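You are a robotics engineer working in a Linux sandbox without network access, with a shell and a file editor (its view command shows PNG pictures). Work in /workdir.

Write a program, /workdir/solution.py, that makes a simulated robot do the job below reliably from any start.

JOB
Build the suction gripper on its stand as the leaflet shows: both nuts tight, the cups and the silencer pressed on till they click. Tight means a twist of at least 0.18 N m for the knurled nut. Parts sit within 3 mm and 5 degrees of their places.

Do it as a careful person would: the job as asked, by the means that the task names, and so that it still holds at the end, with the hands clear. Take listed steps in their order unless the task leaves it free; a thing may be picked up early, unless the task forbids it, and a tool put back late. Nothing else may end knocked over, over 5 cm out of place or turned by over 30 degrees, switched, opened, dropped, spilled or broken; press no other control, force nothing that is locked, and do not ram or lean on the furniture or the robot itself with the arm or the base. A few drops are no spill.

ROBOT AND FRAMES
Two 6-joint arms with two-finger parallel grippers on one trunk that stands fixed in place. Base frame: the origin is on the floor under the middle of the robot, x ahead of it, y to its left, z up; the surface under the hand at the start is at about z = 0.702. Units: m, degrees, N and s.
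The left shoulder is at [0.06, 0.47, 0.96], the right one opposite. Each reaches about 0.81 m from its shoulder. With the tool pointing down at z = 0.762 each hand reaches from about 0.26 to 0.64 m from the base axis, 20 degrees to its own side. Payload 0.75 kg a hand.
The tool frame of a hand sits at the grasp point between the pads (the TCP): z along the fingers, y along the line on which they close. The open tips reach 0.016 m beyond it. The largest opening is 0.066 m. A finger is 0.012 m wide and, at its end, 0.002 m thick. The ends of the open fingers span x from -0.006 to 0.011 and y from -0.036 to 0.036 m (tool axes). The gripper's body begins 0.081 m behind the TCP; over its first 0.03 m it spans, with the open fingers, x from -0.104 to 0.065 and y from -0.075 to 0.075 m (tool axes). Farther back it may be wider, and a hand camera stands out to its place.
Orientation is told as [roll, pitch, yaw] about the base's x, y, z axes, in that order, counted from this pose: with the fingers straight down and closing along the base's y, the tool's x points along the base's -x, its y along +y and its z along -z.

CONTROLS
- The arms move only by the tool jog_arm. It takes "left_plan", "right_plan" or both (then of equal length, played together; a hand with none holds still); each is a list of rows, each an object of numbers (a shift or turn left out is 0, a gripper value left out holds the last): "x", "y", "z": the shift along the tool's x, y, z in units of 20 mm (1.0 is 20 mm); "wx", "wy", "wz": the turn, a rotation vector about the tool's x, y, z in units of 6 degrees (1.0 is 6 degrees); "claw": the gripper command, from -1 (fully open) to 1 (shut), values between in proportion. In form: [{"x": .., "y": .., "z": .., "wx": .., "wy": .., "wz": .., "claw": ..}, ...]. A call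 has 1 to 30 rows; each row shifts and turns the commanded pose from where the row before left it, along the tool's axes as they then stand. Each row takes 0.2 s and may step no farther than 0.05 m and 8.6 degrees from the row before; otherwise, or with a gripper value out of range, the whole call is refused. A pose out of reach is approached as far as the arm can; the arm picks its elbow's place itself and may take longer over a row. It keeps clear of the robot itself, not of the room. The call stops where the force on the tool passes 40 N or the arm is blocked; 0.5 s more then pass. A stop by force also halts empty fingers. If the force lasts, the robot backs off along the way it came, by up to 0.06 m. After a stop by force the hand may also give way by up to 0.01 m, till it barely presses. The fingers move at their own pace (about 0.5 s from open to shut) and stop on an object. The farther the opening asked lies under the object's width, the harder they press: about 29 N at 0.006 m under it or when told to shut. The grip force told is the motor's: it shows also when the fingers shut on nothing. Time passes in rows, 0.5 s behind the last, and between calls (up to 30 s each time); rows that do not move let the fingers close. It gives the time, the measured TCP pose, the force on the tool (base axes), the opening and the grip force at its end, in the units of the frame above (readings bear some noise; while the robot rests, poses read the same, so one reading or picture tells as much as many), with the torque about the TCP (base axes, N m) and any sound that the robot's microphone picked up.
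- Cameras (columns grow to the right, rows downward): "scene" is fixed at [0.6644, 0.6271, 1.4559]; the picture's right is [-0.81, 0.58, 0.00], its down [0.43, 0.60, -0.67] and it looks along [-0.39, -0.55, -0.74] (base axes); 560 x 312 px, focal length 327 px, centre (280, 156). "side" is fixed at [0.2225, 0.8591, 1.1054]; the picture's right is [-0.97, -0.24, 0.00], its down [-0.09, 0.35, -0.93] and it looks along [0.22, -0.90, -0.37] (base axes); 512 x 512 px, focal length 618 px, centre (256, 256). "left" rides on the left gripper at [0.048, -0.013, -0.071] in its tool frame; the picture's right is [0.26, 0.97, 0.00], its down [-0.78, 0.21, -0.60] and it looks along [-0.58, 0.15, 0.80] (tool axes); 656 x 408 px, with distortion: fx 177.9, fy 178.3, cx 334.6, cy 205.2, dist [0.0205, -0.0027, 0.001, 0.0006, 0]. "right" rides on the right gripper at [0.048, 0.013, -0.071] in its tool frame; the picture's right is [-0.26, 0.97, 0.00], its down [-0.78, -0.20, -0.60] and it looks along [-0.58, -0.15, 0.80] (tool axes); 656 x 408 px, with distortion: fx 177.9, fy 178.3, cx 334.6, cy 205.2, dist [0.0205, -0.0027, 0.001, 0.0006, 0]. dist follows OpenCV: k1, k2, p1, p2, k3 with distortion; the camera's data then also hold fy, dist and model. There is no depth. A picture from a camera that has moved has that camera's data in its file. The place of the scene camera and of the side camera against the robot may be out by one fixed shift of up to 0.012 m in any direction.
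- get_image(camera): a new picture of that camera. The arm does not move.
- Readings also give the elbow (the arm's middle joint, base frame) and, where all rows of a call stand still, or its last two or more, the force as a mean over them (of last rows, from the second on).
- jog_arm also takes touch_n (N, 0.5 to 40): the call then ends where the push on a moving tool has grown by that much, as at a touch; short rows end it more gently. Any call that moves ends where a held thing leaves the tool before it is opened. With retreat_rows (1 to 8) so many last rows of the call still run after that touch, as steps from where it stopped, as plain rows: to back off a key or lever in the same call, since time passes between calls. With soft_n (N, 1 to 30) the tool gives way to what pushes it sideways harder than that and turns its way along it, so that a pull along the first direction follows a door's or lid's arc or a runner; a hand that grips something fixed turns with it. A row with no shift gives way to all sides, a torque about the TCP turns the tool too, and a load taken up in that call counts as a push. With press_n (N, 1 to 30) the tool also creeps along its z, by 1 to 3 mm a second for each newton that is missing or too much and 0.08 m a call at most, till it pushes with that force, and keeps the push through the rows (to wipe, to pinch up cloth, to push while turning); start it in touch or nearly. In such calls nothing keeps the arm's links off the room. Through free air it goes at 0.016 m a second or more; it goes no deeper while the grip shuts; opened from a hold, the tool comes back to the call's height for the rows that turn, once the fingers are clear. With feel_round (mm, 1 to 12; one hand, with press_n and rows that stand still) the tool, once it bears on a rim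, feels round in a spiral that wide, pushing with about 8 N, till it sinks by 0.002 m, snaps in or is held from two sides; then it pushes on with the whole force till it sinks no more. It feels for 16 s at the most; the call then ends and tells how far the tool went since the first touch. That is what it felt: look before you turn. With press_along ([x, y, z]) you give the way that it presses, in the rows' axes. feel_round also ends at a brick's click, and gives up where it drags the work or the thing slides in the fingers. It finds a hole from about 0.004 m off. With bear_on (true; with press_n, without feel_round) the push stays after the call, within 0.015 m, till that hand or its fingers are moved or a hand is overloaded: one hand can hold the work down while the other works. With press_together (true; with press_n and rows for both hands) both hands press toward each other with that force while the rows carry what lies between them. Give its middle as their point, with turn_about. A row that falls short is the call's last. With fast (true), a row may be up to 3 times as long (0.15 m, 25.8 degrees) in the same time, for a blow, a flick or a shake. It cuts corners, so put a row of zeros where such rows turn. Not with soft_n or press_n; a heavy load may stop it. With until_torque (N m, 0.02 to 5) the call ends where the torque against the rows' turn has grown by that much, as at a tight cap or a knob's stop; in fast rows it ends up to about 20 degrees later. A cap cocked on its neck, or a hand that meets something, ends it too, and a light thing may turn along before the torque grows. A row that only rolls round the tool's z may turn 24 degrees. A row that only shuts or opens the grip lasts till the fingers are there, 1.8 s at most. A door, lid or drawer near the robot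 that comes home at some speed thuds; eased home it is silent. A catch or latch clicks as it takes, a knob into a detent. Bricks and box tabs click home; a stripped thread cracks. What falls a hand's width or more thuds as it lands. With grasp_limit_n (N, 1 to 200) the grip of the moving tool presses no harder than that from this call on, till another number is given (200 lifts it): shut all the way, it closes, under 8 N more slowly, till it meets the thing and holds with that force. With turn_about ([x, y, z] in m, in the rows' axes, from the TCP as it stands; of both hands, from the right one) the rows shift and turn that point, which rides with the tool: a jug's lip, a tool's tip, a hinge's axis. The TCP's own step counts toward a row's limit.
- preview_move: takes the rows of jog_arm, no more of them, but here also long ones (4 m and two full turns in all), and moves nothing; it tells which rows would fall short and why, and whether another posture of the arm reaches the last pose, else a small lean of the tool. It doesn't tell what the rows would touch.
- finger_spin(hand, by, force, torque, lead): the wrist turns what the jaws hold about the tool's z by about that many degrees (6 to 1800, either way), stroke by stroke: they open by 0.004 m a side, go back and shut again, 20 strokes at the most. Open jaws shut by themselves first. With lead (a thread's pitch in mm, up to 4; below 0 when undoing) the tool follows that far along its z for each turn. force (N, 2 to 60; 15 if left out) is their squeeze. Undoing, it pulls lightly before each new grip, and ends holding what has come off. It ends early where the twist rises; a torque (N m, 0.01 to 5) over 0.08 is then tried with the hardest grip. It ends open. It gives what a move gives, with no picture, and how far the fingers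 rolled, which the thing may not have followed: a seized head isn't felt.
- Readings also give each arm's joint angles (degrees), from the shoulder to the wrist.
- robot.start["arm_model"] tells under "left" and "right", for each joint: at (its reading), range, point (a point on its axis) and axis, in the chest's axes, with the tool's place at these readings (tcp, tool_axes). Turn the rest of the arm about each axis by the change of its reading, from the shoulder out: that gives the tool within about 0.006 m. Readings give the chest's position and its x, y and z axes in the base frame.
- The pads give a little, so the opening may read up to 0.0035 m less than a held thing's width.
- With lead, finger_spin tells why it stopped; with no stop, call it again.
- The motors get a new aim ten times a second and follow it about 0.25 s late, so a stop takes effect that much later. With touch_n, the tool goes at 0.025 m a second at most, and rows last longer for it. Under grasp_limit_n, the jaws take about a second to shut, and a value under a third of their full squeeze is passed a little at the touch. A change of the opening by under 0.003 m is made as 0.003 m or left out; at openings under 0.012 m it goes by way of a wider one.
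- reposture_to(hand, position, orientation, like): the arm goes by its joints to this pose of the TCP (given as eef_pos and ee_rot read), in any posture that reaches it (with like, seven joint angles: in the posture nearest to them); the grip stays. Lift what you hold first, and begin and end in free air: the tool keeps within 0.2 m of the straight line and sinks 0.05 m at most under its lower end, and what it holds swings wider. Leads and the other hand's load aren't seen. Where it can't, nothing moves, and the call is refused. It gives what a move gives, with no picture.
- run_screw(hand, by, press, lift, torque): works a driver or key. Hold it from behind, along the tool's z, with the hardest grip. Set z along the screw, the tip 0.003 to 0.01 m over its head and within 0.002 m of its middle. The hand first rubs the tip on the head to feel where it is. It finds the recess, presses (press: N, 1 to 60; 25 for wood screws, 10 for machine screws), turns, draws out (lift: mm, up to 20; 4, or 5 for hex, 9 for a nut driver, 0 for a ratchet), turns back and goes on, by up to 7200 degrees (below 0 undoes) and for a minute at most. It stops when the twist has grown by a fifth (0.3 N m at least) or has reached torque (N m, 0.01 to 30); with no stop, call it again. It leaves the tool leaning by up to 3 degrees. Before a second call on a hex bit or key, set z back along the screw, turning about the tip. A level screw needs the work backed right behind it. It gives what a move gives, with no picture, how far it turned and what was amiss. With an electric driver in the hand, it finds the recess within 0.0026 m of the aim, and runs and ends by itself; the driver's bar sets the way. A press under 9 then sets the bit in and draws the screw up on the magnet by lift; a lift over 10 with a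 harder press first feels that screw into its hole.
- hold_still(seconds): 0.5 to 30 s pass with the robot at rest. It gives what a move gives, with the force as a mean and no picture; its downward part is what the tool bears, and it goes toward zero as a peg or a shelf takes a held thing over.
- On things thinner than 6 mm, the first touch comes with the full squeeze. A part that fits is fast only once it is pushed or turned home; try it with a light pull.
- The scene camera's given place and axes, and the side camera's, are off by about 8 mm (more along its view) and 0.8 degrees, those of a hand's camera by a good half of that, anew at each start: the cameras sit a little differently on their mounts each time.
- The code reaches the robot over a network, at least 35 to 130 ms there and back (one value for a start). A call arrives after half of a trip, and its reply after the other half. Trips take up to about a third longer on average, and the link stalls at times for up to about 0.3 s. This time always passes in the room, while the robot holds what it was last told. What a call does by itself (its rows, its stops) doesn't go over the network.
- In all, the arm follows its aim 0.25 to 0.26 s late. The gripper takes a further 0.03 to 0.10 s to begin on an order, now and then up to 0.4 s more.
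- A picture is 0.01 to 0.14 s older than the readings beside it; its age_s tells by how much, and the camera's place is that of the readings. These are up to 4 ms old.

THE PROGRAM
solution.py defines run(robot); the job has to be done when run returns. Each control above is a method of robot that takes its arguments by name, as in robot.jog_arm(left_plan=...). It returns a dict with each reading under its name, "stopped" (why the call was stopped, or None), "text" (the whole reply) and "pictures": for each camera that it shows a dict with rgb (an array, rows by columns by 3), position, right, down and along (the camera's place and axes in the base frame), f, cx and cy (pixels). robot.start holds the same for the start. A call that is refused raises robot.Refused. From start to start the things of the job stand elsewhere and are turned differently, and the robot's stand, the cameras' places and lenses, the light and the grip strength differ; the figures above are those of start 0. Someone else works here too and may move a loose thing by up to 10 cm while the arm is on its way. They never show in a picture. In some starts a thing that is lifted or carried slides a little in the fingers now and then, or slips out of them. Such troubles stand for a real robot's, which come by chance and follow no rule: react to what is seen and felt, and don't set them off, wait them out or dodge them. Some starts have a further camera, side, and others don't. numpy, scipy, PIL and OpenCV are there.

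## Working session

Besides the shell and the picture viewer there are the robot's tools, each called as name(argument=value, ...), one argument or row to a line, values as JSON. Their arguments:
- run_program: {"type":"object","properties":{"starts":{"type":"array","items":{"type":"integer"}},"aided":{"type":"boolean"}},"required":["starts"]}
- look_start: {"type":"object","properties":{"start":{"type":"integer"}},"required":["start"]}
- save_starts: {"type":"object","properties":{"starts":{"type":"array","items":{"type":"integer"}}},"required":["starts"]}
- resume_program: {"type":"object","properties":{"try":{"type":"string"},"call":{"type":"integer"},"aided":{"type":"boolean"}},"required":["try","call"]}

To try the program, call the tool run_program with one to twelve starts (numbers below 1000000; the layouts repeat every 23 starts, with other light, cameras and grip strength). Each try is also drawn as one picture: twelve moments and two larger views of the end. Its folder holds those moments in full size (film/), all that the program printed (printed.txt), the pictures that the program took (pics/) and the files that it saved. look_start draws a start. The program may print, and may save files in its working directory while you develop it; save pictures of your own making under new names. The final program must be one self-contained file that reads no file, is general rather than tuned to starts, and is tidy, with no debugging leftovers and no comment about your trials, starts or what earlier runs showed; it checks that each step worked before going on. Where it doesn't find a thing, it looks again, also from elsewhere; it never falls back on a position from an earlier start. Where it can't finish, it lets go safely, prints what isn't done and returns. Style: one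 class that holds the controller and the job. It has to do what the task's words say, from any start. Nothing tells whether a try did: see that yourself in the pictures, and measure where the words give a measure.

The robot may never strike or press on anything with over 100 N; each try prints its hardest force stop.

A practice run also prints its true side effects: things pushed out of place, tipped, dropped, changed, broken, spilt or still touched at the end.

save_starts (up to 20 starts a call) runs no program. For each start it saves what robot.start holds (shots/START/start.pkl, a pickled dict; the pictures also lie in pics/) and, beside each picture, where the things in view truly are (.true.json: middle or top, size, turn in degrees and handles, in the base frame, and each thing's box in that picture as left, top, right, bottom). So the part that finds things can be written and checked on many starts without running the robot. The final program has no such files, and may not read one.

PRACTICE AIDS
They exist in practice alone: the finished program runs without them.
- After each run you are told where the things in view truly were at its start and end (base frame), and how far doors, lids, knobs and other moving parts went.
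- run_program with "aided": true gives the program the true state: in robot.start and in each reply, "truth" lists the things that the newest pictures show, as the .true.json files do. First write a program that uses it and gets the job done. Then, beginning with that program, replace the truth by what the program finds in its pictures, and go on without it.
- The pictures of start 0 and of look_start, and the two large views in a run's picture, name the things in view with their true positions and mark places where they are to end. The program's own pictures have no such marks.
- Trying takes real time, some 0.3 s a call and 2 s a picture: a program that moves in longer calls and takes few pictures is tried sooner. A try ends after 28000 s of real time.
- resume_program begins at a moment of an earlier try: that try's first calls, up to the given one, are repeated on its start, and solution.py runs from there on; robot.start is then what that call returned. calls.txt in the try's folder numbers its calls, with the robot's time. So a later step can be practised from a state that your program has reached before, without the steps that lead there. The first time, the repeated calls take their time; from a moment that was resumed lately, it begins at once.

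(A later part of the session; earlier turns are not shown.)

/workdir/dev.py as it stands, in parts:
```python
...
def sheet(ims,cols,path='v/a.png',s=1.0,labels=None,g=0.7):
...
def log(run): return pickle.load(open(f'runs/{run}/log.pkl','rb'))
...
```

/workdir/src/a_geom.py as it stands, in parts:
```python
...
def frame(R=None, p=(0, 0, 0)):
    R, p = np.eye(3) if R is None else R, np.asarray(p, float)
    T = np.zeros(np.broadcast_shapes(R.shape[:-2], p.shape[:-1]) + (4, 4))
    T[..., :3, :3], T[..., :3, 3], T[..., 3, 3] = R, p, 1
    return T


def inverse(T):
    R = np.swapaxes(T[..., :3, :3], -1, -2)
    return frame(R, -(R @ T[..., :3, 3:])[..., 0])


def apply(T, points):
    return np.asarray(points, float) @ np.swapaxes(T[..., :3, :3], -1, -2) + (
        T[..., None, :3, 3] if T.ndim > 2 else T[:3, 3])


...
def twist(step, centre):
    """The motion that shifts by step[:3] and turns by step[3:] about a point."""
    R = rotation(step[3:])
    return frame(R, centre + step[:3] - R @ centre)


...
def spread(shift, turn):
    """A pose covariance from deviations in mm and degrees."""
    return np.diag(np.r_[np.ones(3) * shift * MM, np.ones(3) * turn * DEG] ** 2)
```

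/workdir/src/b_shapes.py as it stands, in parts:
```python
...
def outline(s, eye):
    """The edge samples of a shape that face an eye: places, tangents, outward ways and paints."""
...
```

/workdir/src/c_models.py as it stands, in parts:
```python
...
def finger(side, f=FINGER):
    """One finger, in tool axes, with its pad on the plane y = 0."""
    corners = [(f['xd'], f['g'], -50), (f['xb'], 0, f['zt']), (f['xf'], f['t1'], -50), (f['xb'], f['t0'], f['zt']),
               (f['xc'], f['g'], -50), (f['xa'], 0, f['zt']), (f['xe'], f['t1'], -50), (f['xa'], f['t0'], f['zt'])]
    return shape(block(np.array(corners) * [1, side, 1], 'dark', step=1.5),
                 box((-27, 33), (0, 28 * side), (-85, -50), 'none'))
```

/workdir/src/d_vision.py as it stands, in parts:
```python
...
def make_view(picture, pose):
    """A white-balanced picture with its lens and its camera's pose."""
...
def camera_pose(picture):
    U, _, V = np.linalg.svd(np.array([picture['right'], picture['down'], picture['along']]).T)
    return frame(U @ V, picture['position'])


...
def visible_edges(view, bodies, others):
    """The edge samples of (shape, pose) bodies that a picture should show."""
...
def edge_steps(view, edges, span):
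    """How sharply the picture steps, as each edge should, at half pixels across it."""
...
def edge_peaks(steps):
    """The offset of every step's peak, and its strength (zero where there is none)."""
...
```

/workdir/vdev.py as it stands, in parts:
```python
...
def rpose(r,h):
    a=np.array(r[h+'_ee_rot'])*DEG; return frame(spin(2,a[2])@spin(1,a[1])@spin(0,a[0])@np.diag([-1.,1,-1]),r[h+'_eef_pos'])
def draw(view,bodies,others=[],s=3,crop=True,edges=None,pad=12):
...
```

```bash
cd /workdir && cat base.py e1.py e2.py
```

```text
import numpy as np, time, pickle, cv2, os
from scipy.spatial.transform import Rotation as Rot
R0=np.diag([-1.,1,-1])
def rpy(r): return Rot.from_euler('xyz',r,degrees=True).as_matrix()@R0
def rx(a): c,s=np.cos(a),np.sin(a); return np.array([[1,0,0],[0,c,-s],[0,s,c]])
def ry(a): c,s=np.cos(a),np.sin(a); return np.array([[c,0,s],[0,1,0],[-s,0,c]])
def rz(a): c,s=np.cos(a),np.sin(a); return np.array([[c,-s,0],[s,c,0],[0,0,1]])
def mk(R,p): T=np.eye(4); T[:3,:3]=R; T[:3,3]=p; return T
SIDE={'left':1,'right':-1}
UP=np.array([0.05955,0,0.3]); FORE=0.3; HAND=0.1997
TOOL=np.array([[0,0,1.],[0,1,0],[-1,0,0]])
LO=np.radians([-175,-104,2,-175,-105,-175]); HI=np.radians([175,70,178,175,126,175])
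def fk(h,q):
    s=-SIDE[h]; R=rz(s*q[0])@ry(q[1]); p=np.array([0.06,0.47*SIDE[h],0.96])+R@UP
    R=R@ry(q[2]-np.pi/2); p=p+R[:,0]*FORE
    R=R@rx(s*q[3])@ry(q[4])@rx(s*q[5])
    return mk(R@TOOL,p+R[:,0]*HAND)
def ik(h,T,near=None):
    s=-SIDE[h]; w=T[:3,3]-T[:3,2]*HAND-[0.06,0.47*SIDE[h],0.96]
    az=np.arctan2(w[1],w[0]); r=np.hypot(w[0],w[1]); d=np.hypot(r,w[2]); L=np.linalg.norm(UP)
    c=(L*L+d*d-FORE**2)/(2*L*d)
    if abs(c)>1: return None
    q2=np.arctan2(r,w[2])-np.arccos(c)-np.arctan2(UP[0],UP[2])
    e=ry(q2)@UP; q3=np.arctan2(e[2]-w[2],r-e[0])-q2+np.pi/2
    M=(rz(az)@ry(q2+q3-np.pi/2)).T@T[:3,:3]@TOOL.T
    q5=np.arccos(np.clip(M[0,0],-1,1)); q4=np.arctan2(M[1,0],-M[2,0]); q6=np.arctan2(M[0,1],M[0,2])
    wrap=lambda a:(a+np.pi)%(2*np.pi)-np.pi
    sols=[np.array([s*az,q2,q3,s*q4,q5,s*q6]),np.array([s*az,q2,q3,s*wrap(q4+np.pi),-q5,s*wrap(q6+np.pi)])]
    if near is None: return min(sols,key=lambda q:abs(q[3]))
    return min(sols,key=lambda q:np.abs(q-near).sum())
def ok(q,m=0.02): return q is not None and (q>LO+m).all() and (q<HI-m).all()
def pose(r,h): return mk(rpy(r[h+'_ee_rot']),r[h+'_eef_pos'])
def joints(r,h): return np.radians(np.delete(r[h+'_joint angles'],2))
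def tool(p,az=0,tilt=0,spin=0):
    return mk(rz(np.radians(az))@ry(-np.radians(tilt))@R0@rz(np.radians(spin)),p)
def row(A,B):
    D=np.linalg.inv(A)@B; w=np.degrees(Rot.from_matrix(D[:3,:3]).as_rotvec())/6; d=D[:3,3]/0.02
    return dict(zip(('x','y','z','wx','wy','wz'),map(float,[*d,*w])))
class Exp:
    def __init__(s,robot):
        s.robot=robot; s.r=robot.start; s.log=[]; s.cmd={h:pose(s.r,h) for h in SIDE}; s.t0=time.time()
    def send(s,h,Ts,claw=None,**kw):
        rows=[]
        for T in Ts:
            rows.append(row(s.cmd[h],T)); s.cmd[h]=T
            if claw is not None: rows[-1]['claw']=claw
        for i in range(0,len(rows),30):
            s.r=s.robot.jog_arm(**{h+'_plan':rows[i:i+30]},**kw)
            if s.r['stopped']: print('STOP',s.r['stopped'])
        s.log.append(dict(kind='move',h=h,cmd=s.cmd[h],r={k:v for k,v in s.r.items() if k not in('pictures','truth')}))
        return s.r
    def goq(s,h,q,still=0,**kw):
        q0=ik(h,s.cmd[h],joints(s.r,h)); n=1
        while True:
            Ts=[fk(h,q0+(q-q0)*i/n) for i in range(n+1)]
            rs=[row(a,b) for a,b in zip(Ts,Ts[1:])]
            if all(np.linalg.norm([r['x'],r['y'],r['z']])<2 and np.linalg.norm([r['wx'],r['wy'],r['wz']])<1.4 for r in rs): break
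            n+=1
        return s.send(h,Ts[1:]+Ts[-1:]*still,**kw)
    def go(s,h,T,**kw):
        q=ik(h,T,joints(s.r,h))
        if not ok(q): print('unreachable',T[:3,3]); return None
        return s.goq(h,q,**kw)
    def line(s,h,T,step=0.01,still=0,**kw):
        A=s.cmd[h]; rv=Rot.from_matrix(A[:3,:3].T@T[:3,:3]).as_rotvec(); d=T[:3,3]-A[:3,3]
        n=int(max(1,np.ceil(np.linalg.norm(d)/step),np.ceil(np.degrees(np.linalg.norm(rv))/8)))
        Ts=[mk(A[:3,:3]@Rot.from_rotvec(rv*i/n).as_matrix(),A[:3,3]+d*i/n) for i in range(1,n+1)]
        return s.send(h,Ts+Ts[-1:]*still,**kw)
    def pic(s,h,tag=''):
        p=s.robot.get_image(camera=h)['pictures'][h]
        s.log.append(dict(kind='pic',h=h,tag=tag,pic=p,cmd=s.cmd.get(h),r={k:v for k,v in s.r.items() if k not in('pictures','truth')})); return p
    def save(s): pickle.dump(s.log,open('log.pkl','wb')); print('real time',time.time()-s.t0,'from',s.t0)
def run(robot):
    e=Exp(robot); print(os.getcwd(), os.cpu_count())
    tr=robot.start['truth']
    man=[t for t in tr if 'manifold' in t['name']][0]; kp=[t for t in tr if 'keeper' in t['name']][0]
    m=np.array(man['centre']); k=np.array(kp['centre'])
    st=np.mean([t['centre'] for t in tr if 'stem' in t['name']],0)
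    rng=np.random.default_rng(int(m[0]*1000))
    e.go('right',tool([0.33,-0.3,0.95],0,0))
    e.go('left',tool([0.33,0.4,0.95],0,0))
    for h in SIDE:
        for c in (-1,-0.3,0.4,1,-1):
            e.send(h,[e.cmd[h]]*3,claw=c); e.pic(h,'claw')
    for i in range(16):
        c=m if i<11 else st
        while True:
            T=tool(c+[rng.uniform(-.1,.03),rng.uniform(-.05,.05),rng.uniform(.09,.2)],rng.uniform(-90,20),rng.uniform(-25,35),rng.uniform(-30,30))
            if ok(ik('left',T)) and abs(ik('left',T)[3])<1.2 and ik('left',T)[4]>0.3 and T[0,3]<0.46: break
        e.go('left',T,still=1); e.pic('left','man')
    e.go('left',tool([0.33,0.4,0.97],0,0))
    for i in range(16):
        c=k+[0,0.15*(i>7),0]
        while True:
            T=tool(c+[rng.uniform(-.1,.03),rng.uniform(-.07,.07),rng.uniform(.09,.2)],rng.uniform(-20,90),rng.uniform(-25,35),rng.uniform(-30,30))
            if ok(ik('right',T)) and abs(ik('right',T)[3])<1.2 and ik('right',T)[4]>0.3 and T[0,3]<0.46: break
        e.go('right',T,still=1); e.pic('right','keep')
    e.go('right',tool([0.4,-0.1,0.9],30,15))
    q=ik('right',e.cmd['right'])
    for d in [3,-.2,-.2,-.2,-.2,-.2,-.2,-.4,-.4,-1,.2,.2,.2,.2,.2,.2,.4,.4,1]:
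        q=q+np.radians(d)*np.array([1,1,-1,1,1,1]); e.goq('right',q); e.log[-1]['tag']='fric'
    e.save()
def run(robot):
    e=Exp(robot)
    e.go('left',tool([0.33,0.2,0.95],-80,60))
    e.go('right',tool([0.33,-0.1,0.95],0,0))
    e.go('left',tool([0.33,0.03,0.93],-90,80),still=1)
    for spin,claw in((0,-1),(90,-1),(90,1),(0,1)):
        e.go('right',tool([0.33,-0.06,0.88],0,0,-spin),claw=claw,still=3); e.pic('left','finger'); e.pic('side','finger')
    e.go('left',tool([0.33,0.3,0.95],-60,30))
    e.go('right',tool([0.36,-0.3,0.85],0,-20),claw=-1)
    e.go('left',tool([0.36,0.55,0.85],0,-20),claw=-1)
    for h in SIDE:
        for c in (-1,-0.5,0,0.5,1,-1):
            e.send(h,[e.cmd[h]]*3,claw=c); e.pic(h,'claw')
    rng=np.random.default_rng(1)
    e.go('right',tool([0.4,-0.1,0.9],30,25))
    q=ik('right',e.cmd['right'])
    for k in range(6):
        for d in [2,-.3,-.3,-.3,-.3,-.3,-.3,-.3,.3,.3,.3,.3,.3,.3]:
            q=q.copy(); q[k]+=np.radians(d); e.goq('right',q); e.log[-1]['tag']='fric'; e.log[-1]['k']=k
    r=robot.reposture_to(hand='right',position=[0.4,-0.2,0.9],orientation=[0,-20,20]); print(r['text'][:60],r['right_eef_pos'],r['right_ee_rot'],e.r['time_s'])
    r=robot.reposture_to(hand='right',position=[0.4,-0.2,0.9],orientation=[0,-20,20]); print(r['text'][:60],r['right_eef_pos'],r['right_ee_rot'])
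    r=robot.reposture_to(hand='right',position=[0.4,-0.2,0.89],orientation=[0,-20,20]); print(r['text'][:60],r['right_eef_pos'],r['right_ee_rot'])
    for i in range(3):
        r=robot.hold_still(seconds=3); print(r['time_s'],r['right_eef_pos'],r['right_ee_rot'],r['right_wrist_force'])
    print(r['text'])
    e.save()
```

View /workdir/start0/pics/000_scene.png

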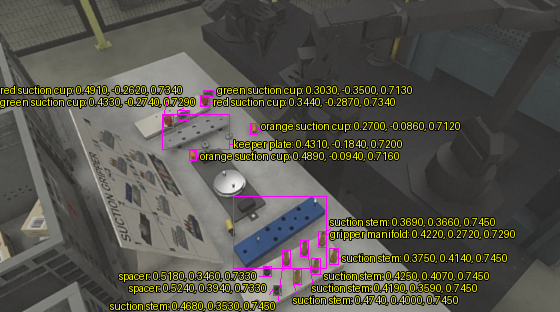

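View /workdir/v/a.png

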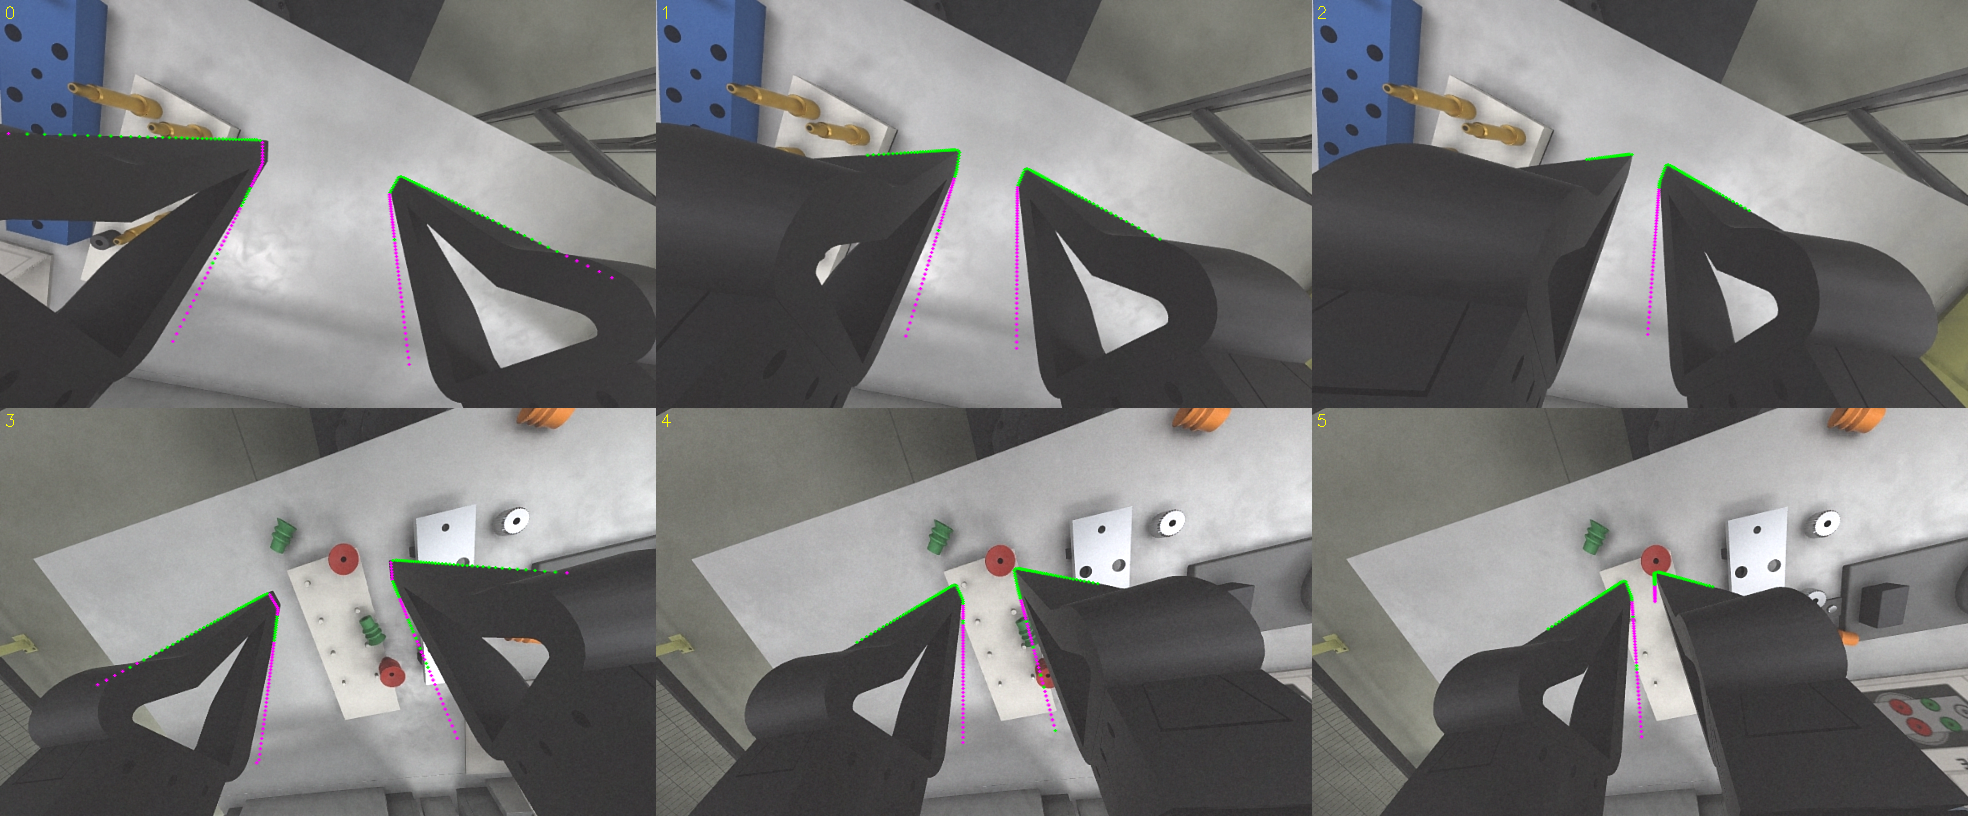

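```bash
cd /workdir && python3 -c "
from dev import *
L=[l for l in log('005_start0') if l['kind']=='pic' and l['tag']=='finger']
sheet([l['pic']['rgb'] for l in L if l['h']=='left'],2,'v/b.png',1.2)
"; nproc; free -m; python3 -c "import scipy,cv2,numpy;print(scipy.__version__,cv2.__version__,numpy.__version__)"; python3 -c "import mujoco" ; python3 -c "import numba"; which gcc cc
```

```text
2
               total        used        free      shared  buff/cache   available
Mem:            3984         318        3591          13         291        3666
Swap:              0           0           0
1.16.1 4.12.0 2.3.5Traceback (most recent call last):
  File "<string>", line 1, in <module>
    import numba
ModuleNotFoundError: No module named 'numba'
which: no gcc in (/usr/local/sbin:/usr/local/bin:/usr/sbin:/usr/bin:/sbin:/bin)
which: no cc in (/usr/local/sbin:/usr/local/bin:/usr/sbin:/usr/bin:/sbin:/bin)
```

View /workdir/v/b.png

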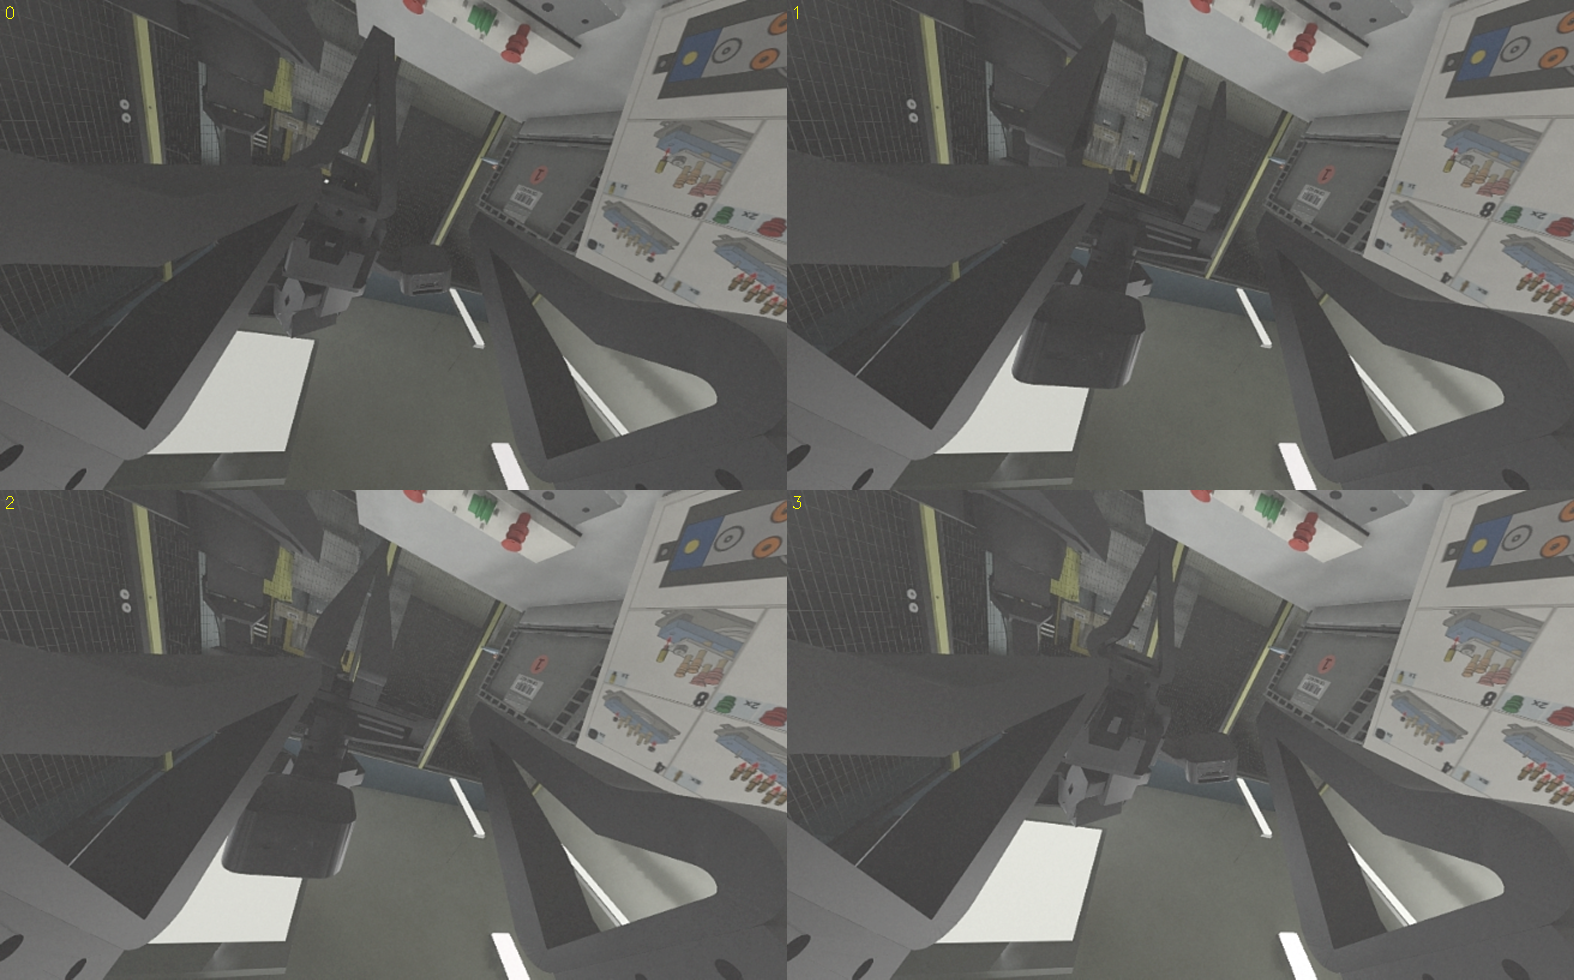

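```bash
cd /workdir && python3 -m pip list 2>/dev/null | head -60; cat runs/005_start0/calls.txt | head -20; python3 -c "
from dev import *
L=log('005_start0')
print(L[5]['r']['text'])
p=[l for l in L if l['kind']=='pic'][0]['pic']; print({k:(v if k!='rgb' else v.shape) for k,v in p.items()})
"
```

```text
1 4.4 s jog_arm
2 5.8 s jog_arm
3 7.7 s jog_arm
4 9.5 s jog_arm
5 9.6 s get_image
6 9.7 s get_image
7 13.2 s jog_arm
8 13.3 s get_image
9 13.4 s get_image
10 15.2 s jog_arm
11 15.3 s get_image
12 15.4 s get_image
13 18.9 s jog_arm
14 19.0 s get_image
15 19.1 s get_image
16 21.7 s jog_arm
17 23.8 s jog_arm
18 29.2 s jog_arm
19 30.4 s jog_arm
20 30.5 s get_image
time_s: 9.5
left_eef_pos: [0.3293, 0.0312, 0.9288]
left_ee_rot: [-0.9, -79.4, -88.9]
left_wrist_force: [-1.7, 2.4, 2.0]
left_mean force: [-1.63, 2.06, 1.58]
left_moment: [0.08, 0.03, -0.01]
left_grip_width: 0.0659
left_grip_force: 0.2
left_joint angles: [42.1, 25.3, 0.0, 117.9, -60.0, -57.0, 32.0]
left_elbow: [0.195, 0.3479, 1.2058]
right_eef_pos: [0.3326, -0.0608, 0.8817]
right_ee_rot: [0.0, 0.1, -0.1]
right_wrist_force: [-1.2, -2.4, 1.4]
right_mean force: [-1.81, -3.38, -0.29]
right_moment: [-0.03, 0.05, 0.04]
right_grip_width: 0.0659
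right_grip_force: 0.3
right_joint angles: [56.3, 32.0, 0.0, 77.8, 0.1, 70.3, 56.3]
right_elbow: [0.176, -0.296, 1.183]
right joints allow a turn about the tool's z of: [110.0, -230.0]
chest position: [-0.0, 0.0002, 0.96]
chest axes: [[1.0, 0.0, 0.0], [0.0, 1.0, 0.0], [0.0, 0.0, 1.0]]
{'position': array([0.3166, 0.1095, 0.895 ]), 'right': array([ 0.9656,  0.0509, -0.255 ]), 'down': array([0.2064, 0.446 , 0.871 ]), 'along': array([ 0.158 , -0.8936,  0.4201]), 'f': 177.9, 'cx': 334.6, 'cy': 205.2, 'fy': 178.3, 'dist': array([ 0.0205, -0.0027,  0.001 ,  0.0006,  0.    ]), 'model': 'radial', 'age_s': 0.082, 'rgb': (408, 656, 3)}
```

```bash
cd /workdir && cat > calib.py <<'EOF'
from vdev import *
from scipy.spatial import cKDTree
def measure(v,B,others,span,width):
    e=visible_edges(v,B,others)
    if len(e.points)<5: return None
    places,strength=edge_peaks(edge_steps(v,e,span))
    pick=np.argmax(np.sqrt(strength)*np.exp(-.5*(places/(1.5*width))**2),1); rows=np.arange(len(pick))
    e.miss=places[rows,pick]; sure=np.minimum(strength[rows,pick],3)/3
    e.w=sure*np.maximum(1-(e.miss/(2*width))**2,0)**2/.25; e.found=(sure>0)&(abs(e.miss)<1)
    return e
def allpts(v,B):
    eye=v.T[:3,3]; return np.vstack([apply(T,outline(s,(eye-T[:3,3])@T[:3,:3])[:,:3]) for s,T in B])
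def calib(items,make,P,sig,groups,gcov,widths=(3,2,1.5,1,.8,.8),centre=None,verbose=True):
    """items: Records(view,group,...); make(P,item)->(bodies,others); the camera of each group gets a twist about item.centre"""
    names=list(sig); P0=dict(P); n=len(names); G=len(groups)
    for width in widths:
        H=np.zeros((n+6*G,)*2); g=np.zeros(n+6*G); tot=0; ss=0; cnt=0
        cache={}
        for it in items:
            B,O=make(P,it); v=it.view; k=it.group
            v.T=inverse(twist(groups[k],it.centre))@it.T0
            e=measure(v,B,O,int(2*width+2),width); it.e=e
            if e is None: continue
            J=np.zeros((len(e.w),n+6))
            for j,name in enumerate(names):
                Q=dict(P); Q[name]+=0.01
                pts=allpts(v,make(Q,it)[0]); d,i=cKDTree(pts).query(e.points)
                J[:,j]=np.where(d<1e-4,((pts[i]-e.points)*e.slopes).sum(1)/0.01,0)
            M=twist(groups[k],it.centre); s=e.slopes@M[:3,:3].T
            J[:,n:]=np.c_[s,np.cross((e.points-it.centre)@M[:3,:3].T,s)]
            idx=np.r_[np.arange(n),n+6*k+np.arange(6)]
            H[np.ix_(idx,idx)]+=J.T@(J*e.w[:,None]); g[idx]+=J.T@(e.w*e.miss); tot+=len(e.w); cnt+=e.found.sum(); ss+=(e.miss[e.found]**2).sum()
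        for j,name in enumerate(names): H[j,j]+=1/sig[name]**2; g[j]-=(P[name]-P0[name])/sig[name]**2
        pr=np.linalg.inv(gcov)
        for k in range(G): s=slice(n+6*k,n+6*k+6); H[s,s]+=pr; g[s]-=pr@groups[k]
        d=np.linalg.solve(H,g)
        for j,name in enumerate(names): P[name]+=d[j]
        groups+=d[n:].reshape(-1,6)
        if verbose: print(width,'share %.3f rms %.3f'%(cnt/tot,np.sqrt(ss/cnt)),{k:round(float(P[k]),2) for k in names})
    C=np.linalg.inv(H); print('sd',{k:round(float(np.sqrt(C[j,j])),2) for j,k in enumerate(names)})
    return P
EOF
cat > t2.py <<'EOF'
from calib import *
import functools
items=[];G=0
def add(pic,r,h,k):
    M=inverse(rpose(r,h))@camera_pose(pic); items.append(Record(view=make_view(pic,M),T0=M,centre=M[:3,3],group=k,w=r[h+'_grip_width'],h=h))
for run in ('005_start0','005_start8','004_start0','004_start4','004_start19'):
    L=log(run)
    for h in('left','right'):
        if run=='005_start8' and h=='left': continue
        for l in L:
            if l['kind']=='pic' and l['tag']=='claw' and l['h']==h and l['r'][h+'_grip_width']>0.01: add(l['pic'],l['r'],h,G)
        G+=1
for s in range(23):
    r=pickle.load(open(f'shots/{s}/start.pkl','rb'))
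    for h in('left','right'): add(r['pictures'][h],r,h,G); G+=1
@functools.lru_cache(200)
def fg(side,t): return finger(side,dict(t))
def make(P,it): return [(fg(s,tuple(P.items())),frame(None,(0,s*(it.w/2+P['gap']),0))) for s in(1,-1)],[]
P=dict(FINGER,gap=0)
if __name__=='__main__':
  for xd in(-22,-16,-12,-8,-4,0):
   for xe in (18,26):
    P['xd']=xd; P['xe']=P['xc']=xe; R=[fit(it.view,make(P,it)[0],[],it.centre,spread(3,.5)) for it in items[:10]]
    print(xd,xe,np.mean([r.share for r in R]),np.mean([r.step for r in R[:5]],0)*[1e3,1e3,1e3,57,57,57],np.std([r.step for r in R[:5]],0)*[1e3,1e3,1e3,57,57,57])
EOF
python3 t2.py
```

```text
-22 18 0.729405766525557 [12.07  1.02  1.22  0.54 -3.16  1.04] [2.44 2.74 4.29 0.99 1.35 0.9 ]
-22 26 0.5433700633925416 [ 4.82 -3.27 -6.51 -0.61  2.14  0.62] [1.07 2.83 4.34 0.39 0.37 0.63]
-16 18 0.8339779169276117 [10.87 -3.1  -1.7  -0.91 -2.06  0.35] [2.4  3.15 2.94 0.86 1.62 1.  ]
-16 26 0.6645256468486287 [ 6.56 -2.18 -8.07  0.17  1.27  0.88] [1.24 2.65 2.24 1.22 0.93 0.58]
-12 18 0.7780307793425705 [ 8.4  -4.59 -2.01 -1.39 -0.7  -0.31] [3.68 3.78 3.35 1.42 2.9  0.54]
-12 26 0.805349650454288 [ 5.89 -4.49 -9.22 -0.9   2.04  0.4 ] [2.15 2.09 3.14 0.89 0.59 0.8 ]
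-8 18 0.7275221701860334 [ 7.85 -5.32 -3.17 -1.27 -0.1  -0.06] [4.83 3.15 2.68 1.59 3.23 1.01]
-8 26 0.7867368772098899 [ 5.19 -5.05 -6.94 -0.54  1.96 -0.13] [3.15 1.17 5.91 0.74 0.77 0.47]
-4 18 0.6834296228308409 [ 5.44 -4.54  0.04 -0.34  0.86 -0.12] [4.81 3.41 1.04 2.08 2.83 0.87]
-4 26 0.8278559384375029 [ 4.03 -3.52 -4.07 -0.04  2.15  0.4 ] [1.95 2.93 4.1  1.55 0.32 0.84]
0 18 0.726572988589222 [ 8.47 -2.1  -1.26  0.36 -0.74  0.9 ] [3.68 4.99 4.01 3.07 2.32 0.79]
0 26 0.7940814535097918 [ 4.15 -4.23 -4.74 -0.59  2.16  0.13] [1.11 2.26 2.27 1.04 0.32 0.73]
```

```bash
cd /workdir && python3 -c "
from vdev import *
L=[l for l in log('005_start0') if l['kind']=='pic' and l['tag']=='claw']
ims=[np.clip(L[i]['pic']['rgb'][120:290,190:470].astype(float)*2.2,0,255).astype(np.uint8) for i in (0,2,4,6)]
sheet(ims,2,'v/b.png',3.2,g=1)
print([l['r'][l['h']+'_grip_width'] for l in L])
"
```

```text
[0.0659, 0.0499, 0.033, 0.017, 0.0, 0.0659, 0.0658, 0.0498, 0.0326, 0.0166, 0.0, 0.0659]
```

View /workdir/v/b.png

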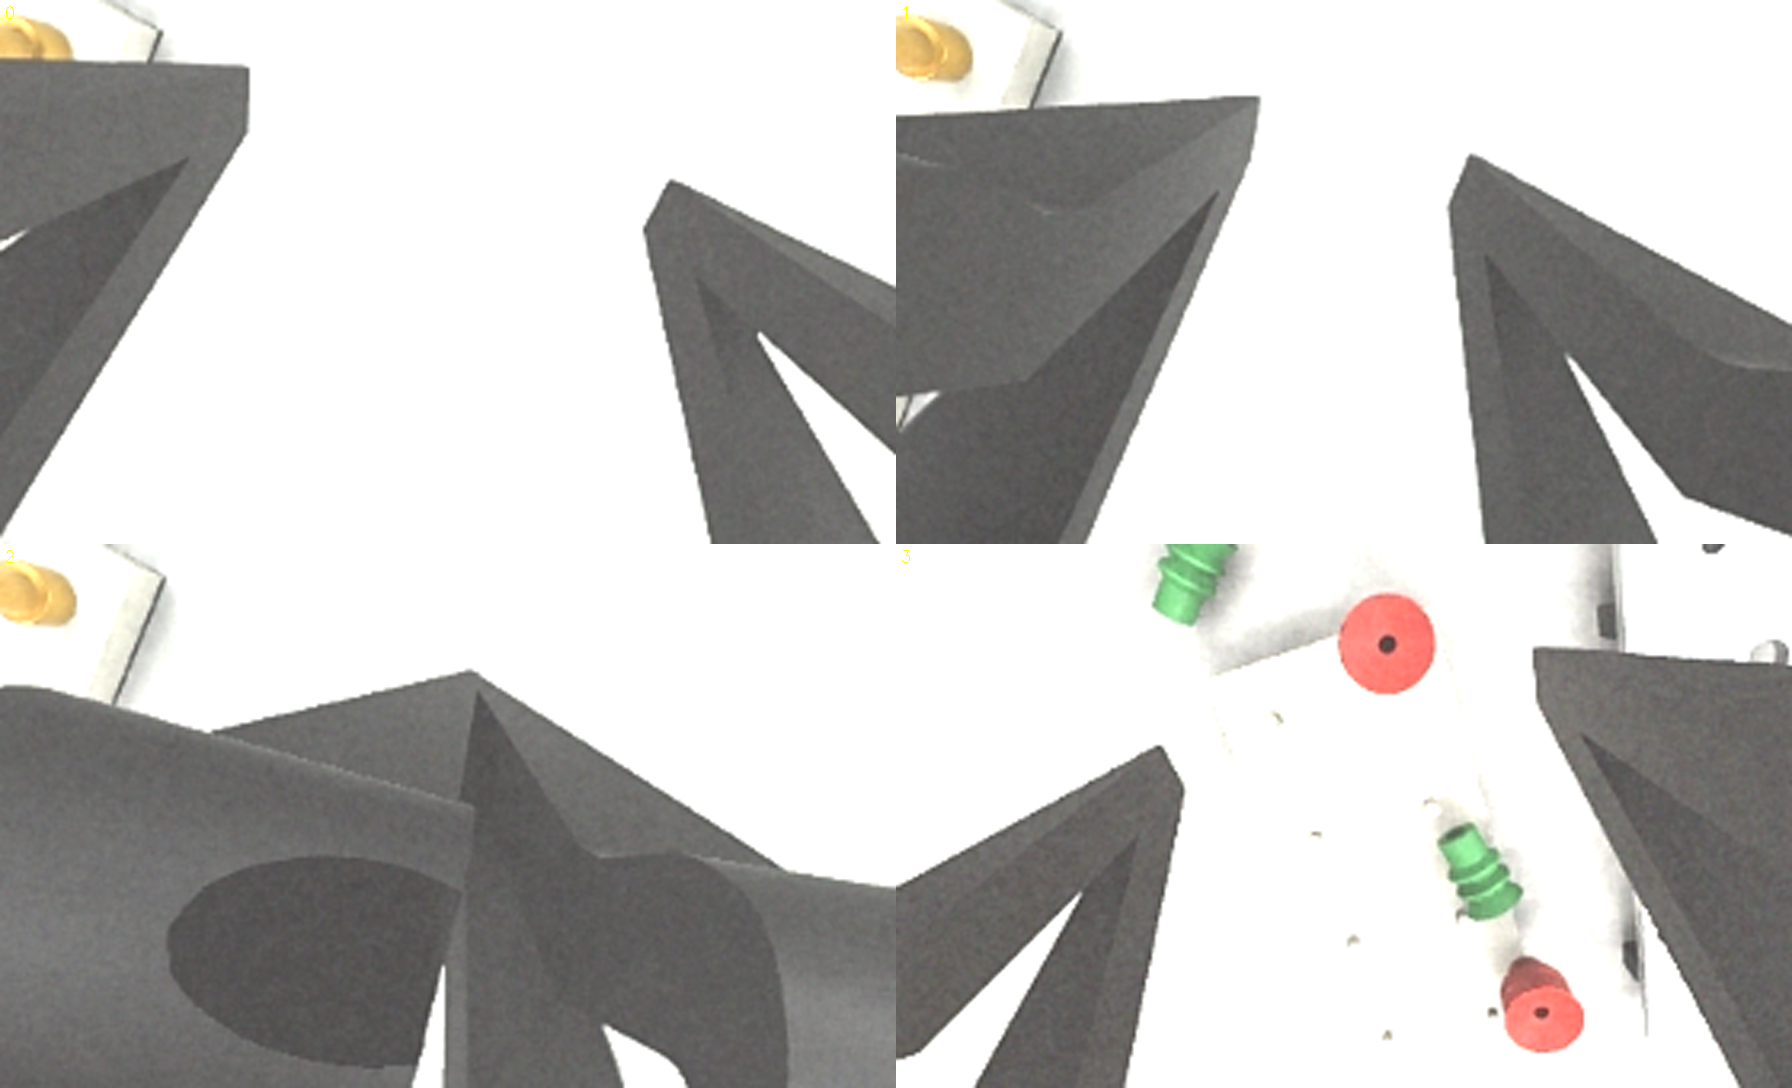

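```bash
cd /workdir && cat > t3.py <<'EOF'
from t2 import *
P.update(xd=-10,xe=24,xc=24,xa=7,xb=-5,t0=1)
groups=np.zeros((G,6))
for rep in range(2):
  for k in range(G):
    its=[it for it in items if it.group==k]; R=[]
    for it in its: it.view.T=it.T0; R.append(fit(it.view,make(P,it)[0],[],it.centre,spread(5,.6)))
    groups[k]=np.median([r.step for r in R],0)
  calib(items,make,P,dict(xa=3,xb=3,t0=2,xc=9,xd=9,xe=9,t1=9,g=3,gap=1,zt=.3),groups,spread(4,.5),widths=(4,3,2,1.5,1,.8))
  print(groups.mean(0)*[1e3,1e3,1e3,57,57,57],groups.std(0)*[1e3,1e3,1e3,57,57,57])
print(groups[:12]*[1e3,1e3,1e3,57,57,57]); print(np.array([it.e.found.mean() for it in items]))
pickle.dump((P,groups),open('fing.pkl','wb'))
sheet([draw(it.view,None,s=1,crop=False,edges=it.e) for it in [items[i] for i in (0,2,3,5,7,8,40,50,60)]],3,g=1)
EOF
time python3 t3.py
```

```text
4 share 0.628 rms 0.380 {'xa': 8.46, 'xb': -1.73, 't0': 1.98, 'xc': 37.37, 'xd': -19.61, 'xe': 22.21, 't1': 26.43, 'g': 4.15, 'gap': 0.0, 'zt': 14.25}
3 share 0.451 rms 0.399 {'xa': 7.61, 'xb': -1.43, 't0': 3.14, 'xc': 37.24, 'xd': -22.76, 'xe': 11.29, 't1': 43.06, 'g': 5.6, 'gap': 0.0, 'zt': 13.5}
2 share 0.554 rms 0.328 {'xa': 7.24, 'xb': -1.42, 't0': 4.23, 'xc': 37.13, 'xd': -23.44, 'xe': 24.95, 't1': 23.15, 'g': 5.89, 'gap': 0.0, 'zt': 13.33}
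1.5 share 0.572 rms 0.321 {'xa': 7.28, 'xb': -1.36, 't0': 4.2, 'xc': 37.1, 'xd': -23.54, 'xe': 26.32, 't1': 21.31, 'g': 5.95, 'gap': 0.0, 'zt': 13.3}
1 share 0.577 rms 0.314 {'xa': 7.37, 'xb': -1.32, 't0': 3.95, 'xc': 37.08, 'xd': -23.58, 'xe': 28.45, 't1': 18.4, 'g': 5.98, 'gap': 0.0, 'zt': 13.28}
0.8 share 0.572 rms 0.304 {'xa': 7.11, 'xb': -1.6, 't0': 3.89, 'xc': 36.79, 'xd': -23.94, 'xe': 29.82, 't1': 15.85, 'g': 6.01, 'gap': 0.0, 'zt': 13.28}
sd {'xa': 0.36, 'xb': 0.36, 't0': 0.19, 'xc': 0.36, 'xd': 0.37, 'xe': 3.68, 't1': 5.31, 'g': 0.03, 'gap': 1.0, 'zt': 0.06}
[ 0.44 -0.16  3.05  0.01 -0.04  0.06] [3.52 2.34 3.48 0.32 0.37 0.5 ]
4 share 0.505 rms 0.370 {'xa': 4.14, 'xb': -2.72, 't0': 7.72, 'xc': 34.79, 'xd': -26.94, 'xe': 29.46, 't1': 14.64, 'g': 6.67, 'gap': 0.0, 'zt': 15.66}
3 share 0.573 rms 0.403 {'xa': 4.6, 'xb': -1.42, 't0': 8.57, 'xc': 36.06, 'xd': -25.44, 'xe': 29.74, 't1': 16.84, 'g': 6.63, 'gap': 0.0, 'zt': 16.46}
2 share 0.607 rms 0.412 {'xa': 4.87, 'xb': -0.95, 't0': 8.98, 'xc': 36.33, 'xd': -25.0, 'xe': 28.85, 't1': 19.1, 'g': 6.58, 'gap': 0.0, 'zt': 16.79}
1.5 share 0.616 rms 0.385 {'xa': 4.75, 'xb': -0.98, 't0': 9.26, 'xc': 36.3, 'xd': -24.88, 'xe': 28.14, 't1': 20.34, 'g': 6.53, 'gap': 0.0, 'zt': 16.94}
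1 share 0.626 rms 0.366 {'xa': 4.71, 'xb': -0.96, 't0': 9.35, 'xc': 36.28, 'xd': -24.82, 'xe': 27.6, 't1': 21.25, 'g': 6.52, 'gap': 0.0, 'zt': 16.98}
0.8 share 0.625 rms 0.341 {'xa': 4.68, 'xb': -0.96, 't0': 9.4, 'xc': 36.27, 'xd': -24.81, 'xe': 27.47, 't1': 21.49, 'g': 6.52, 'gap': 0.0, 'zt': 17.01}
sd {'xa': 0.53, 'xb': 0.53, 't0': 0.09, 'xc': 0.52, 'xd': 0.52, 'xe': 0.64, 't1': 0.66, 'g': 0.03, 'gap': 1.0, 'zt': 0.07}
[-0.07 -0.41 -0.52 -0.02  0.11 -0.09] [3.6  2.19 3.2  0.41 0.57 0.96]
[[ 6.92 -2.2  -5.71  0.08 -0.49  0.89]
 [-1.72 -1.91  1.11  0.2   0.72 -0.19]
 [ 4.53  1.3  -7.14 -0.33 -0.53 -0.92]
 [ 6.04 -2.53 -6.68  0.06 -0.05  0.65]
 [-0.45 -3.91  2.19 -0.11 -0.17 -1.49]
 [ 1.82 -1.45 -0.27 -0.48  0.45 -0.12]
 [ 1.91 -1.4   1.81 -0.88  0.51 -0.52]
 [ 1.55 -1.01 -4.38  0.36 -0.8   1.63]
 [-5.12  1.91  3.96 -0.01 -0.46  0.02]
 [ 6.98 -2.3  -2.99  0.06 -0.02  0.79]
 [-0.19 -3.74  1.96 -0.07  0.05 -1.45]
 [-4.08 -0.18 -1.81 -0.24  0.45 -0.87]]
[0.65 0.67 0.61 0.45 0.35 0.6  0.64 0.57 0.65 0.61 0.66 0.56 0.64 0.72 0.65 0.68 0.6  0.48 0.7  0.65 0.62 0.72 0.65 0.61 0.61 0.64 0.61 0.62 0.6  0.52 0.59 0.57 0.61 0.5  0.54 0.6  0.77 0.67 0.6  0.61 0.68 0.65 0.62
 0.63 0.65 0.68 0.61 0.66 0.63 0.63 0.64 0.62 0.61 0.61 0.64 0.61 0.65 0.69 0.7  0.46 0.62 0.67 0.45 0.62 0.62 0.67 0.66 0.64 0.62 0.58 0.64 0.58 0.57 0.81 0.57 0.66 0.58 0.74 0.75 0.63 0.65 0.69 0.71 0.66 0.6 ]
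real	0m12.352s
user	0m11.916s
sys	0m0.327s
```

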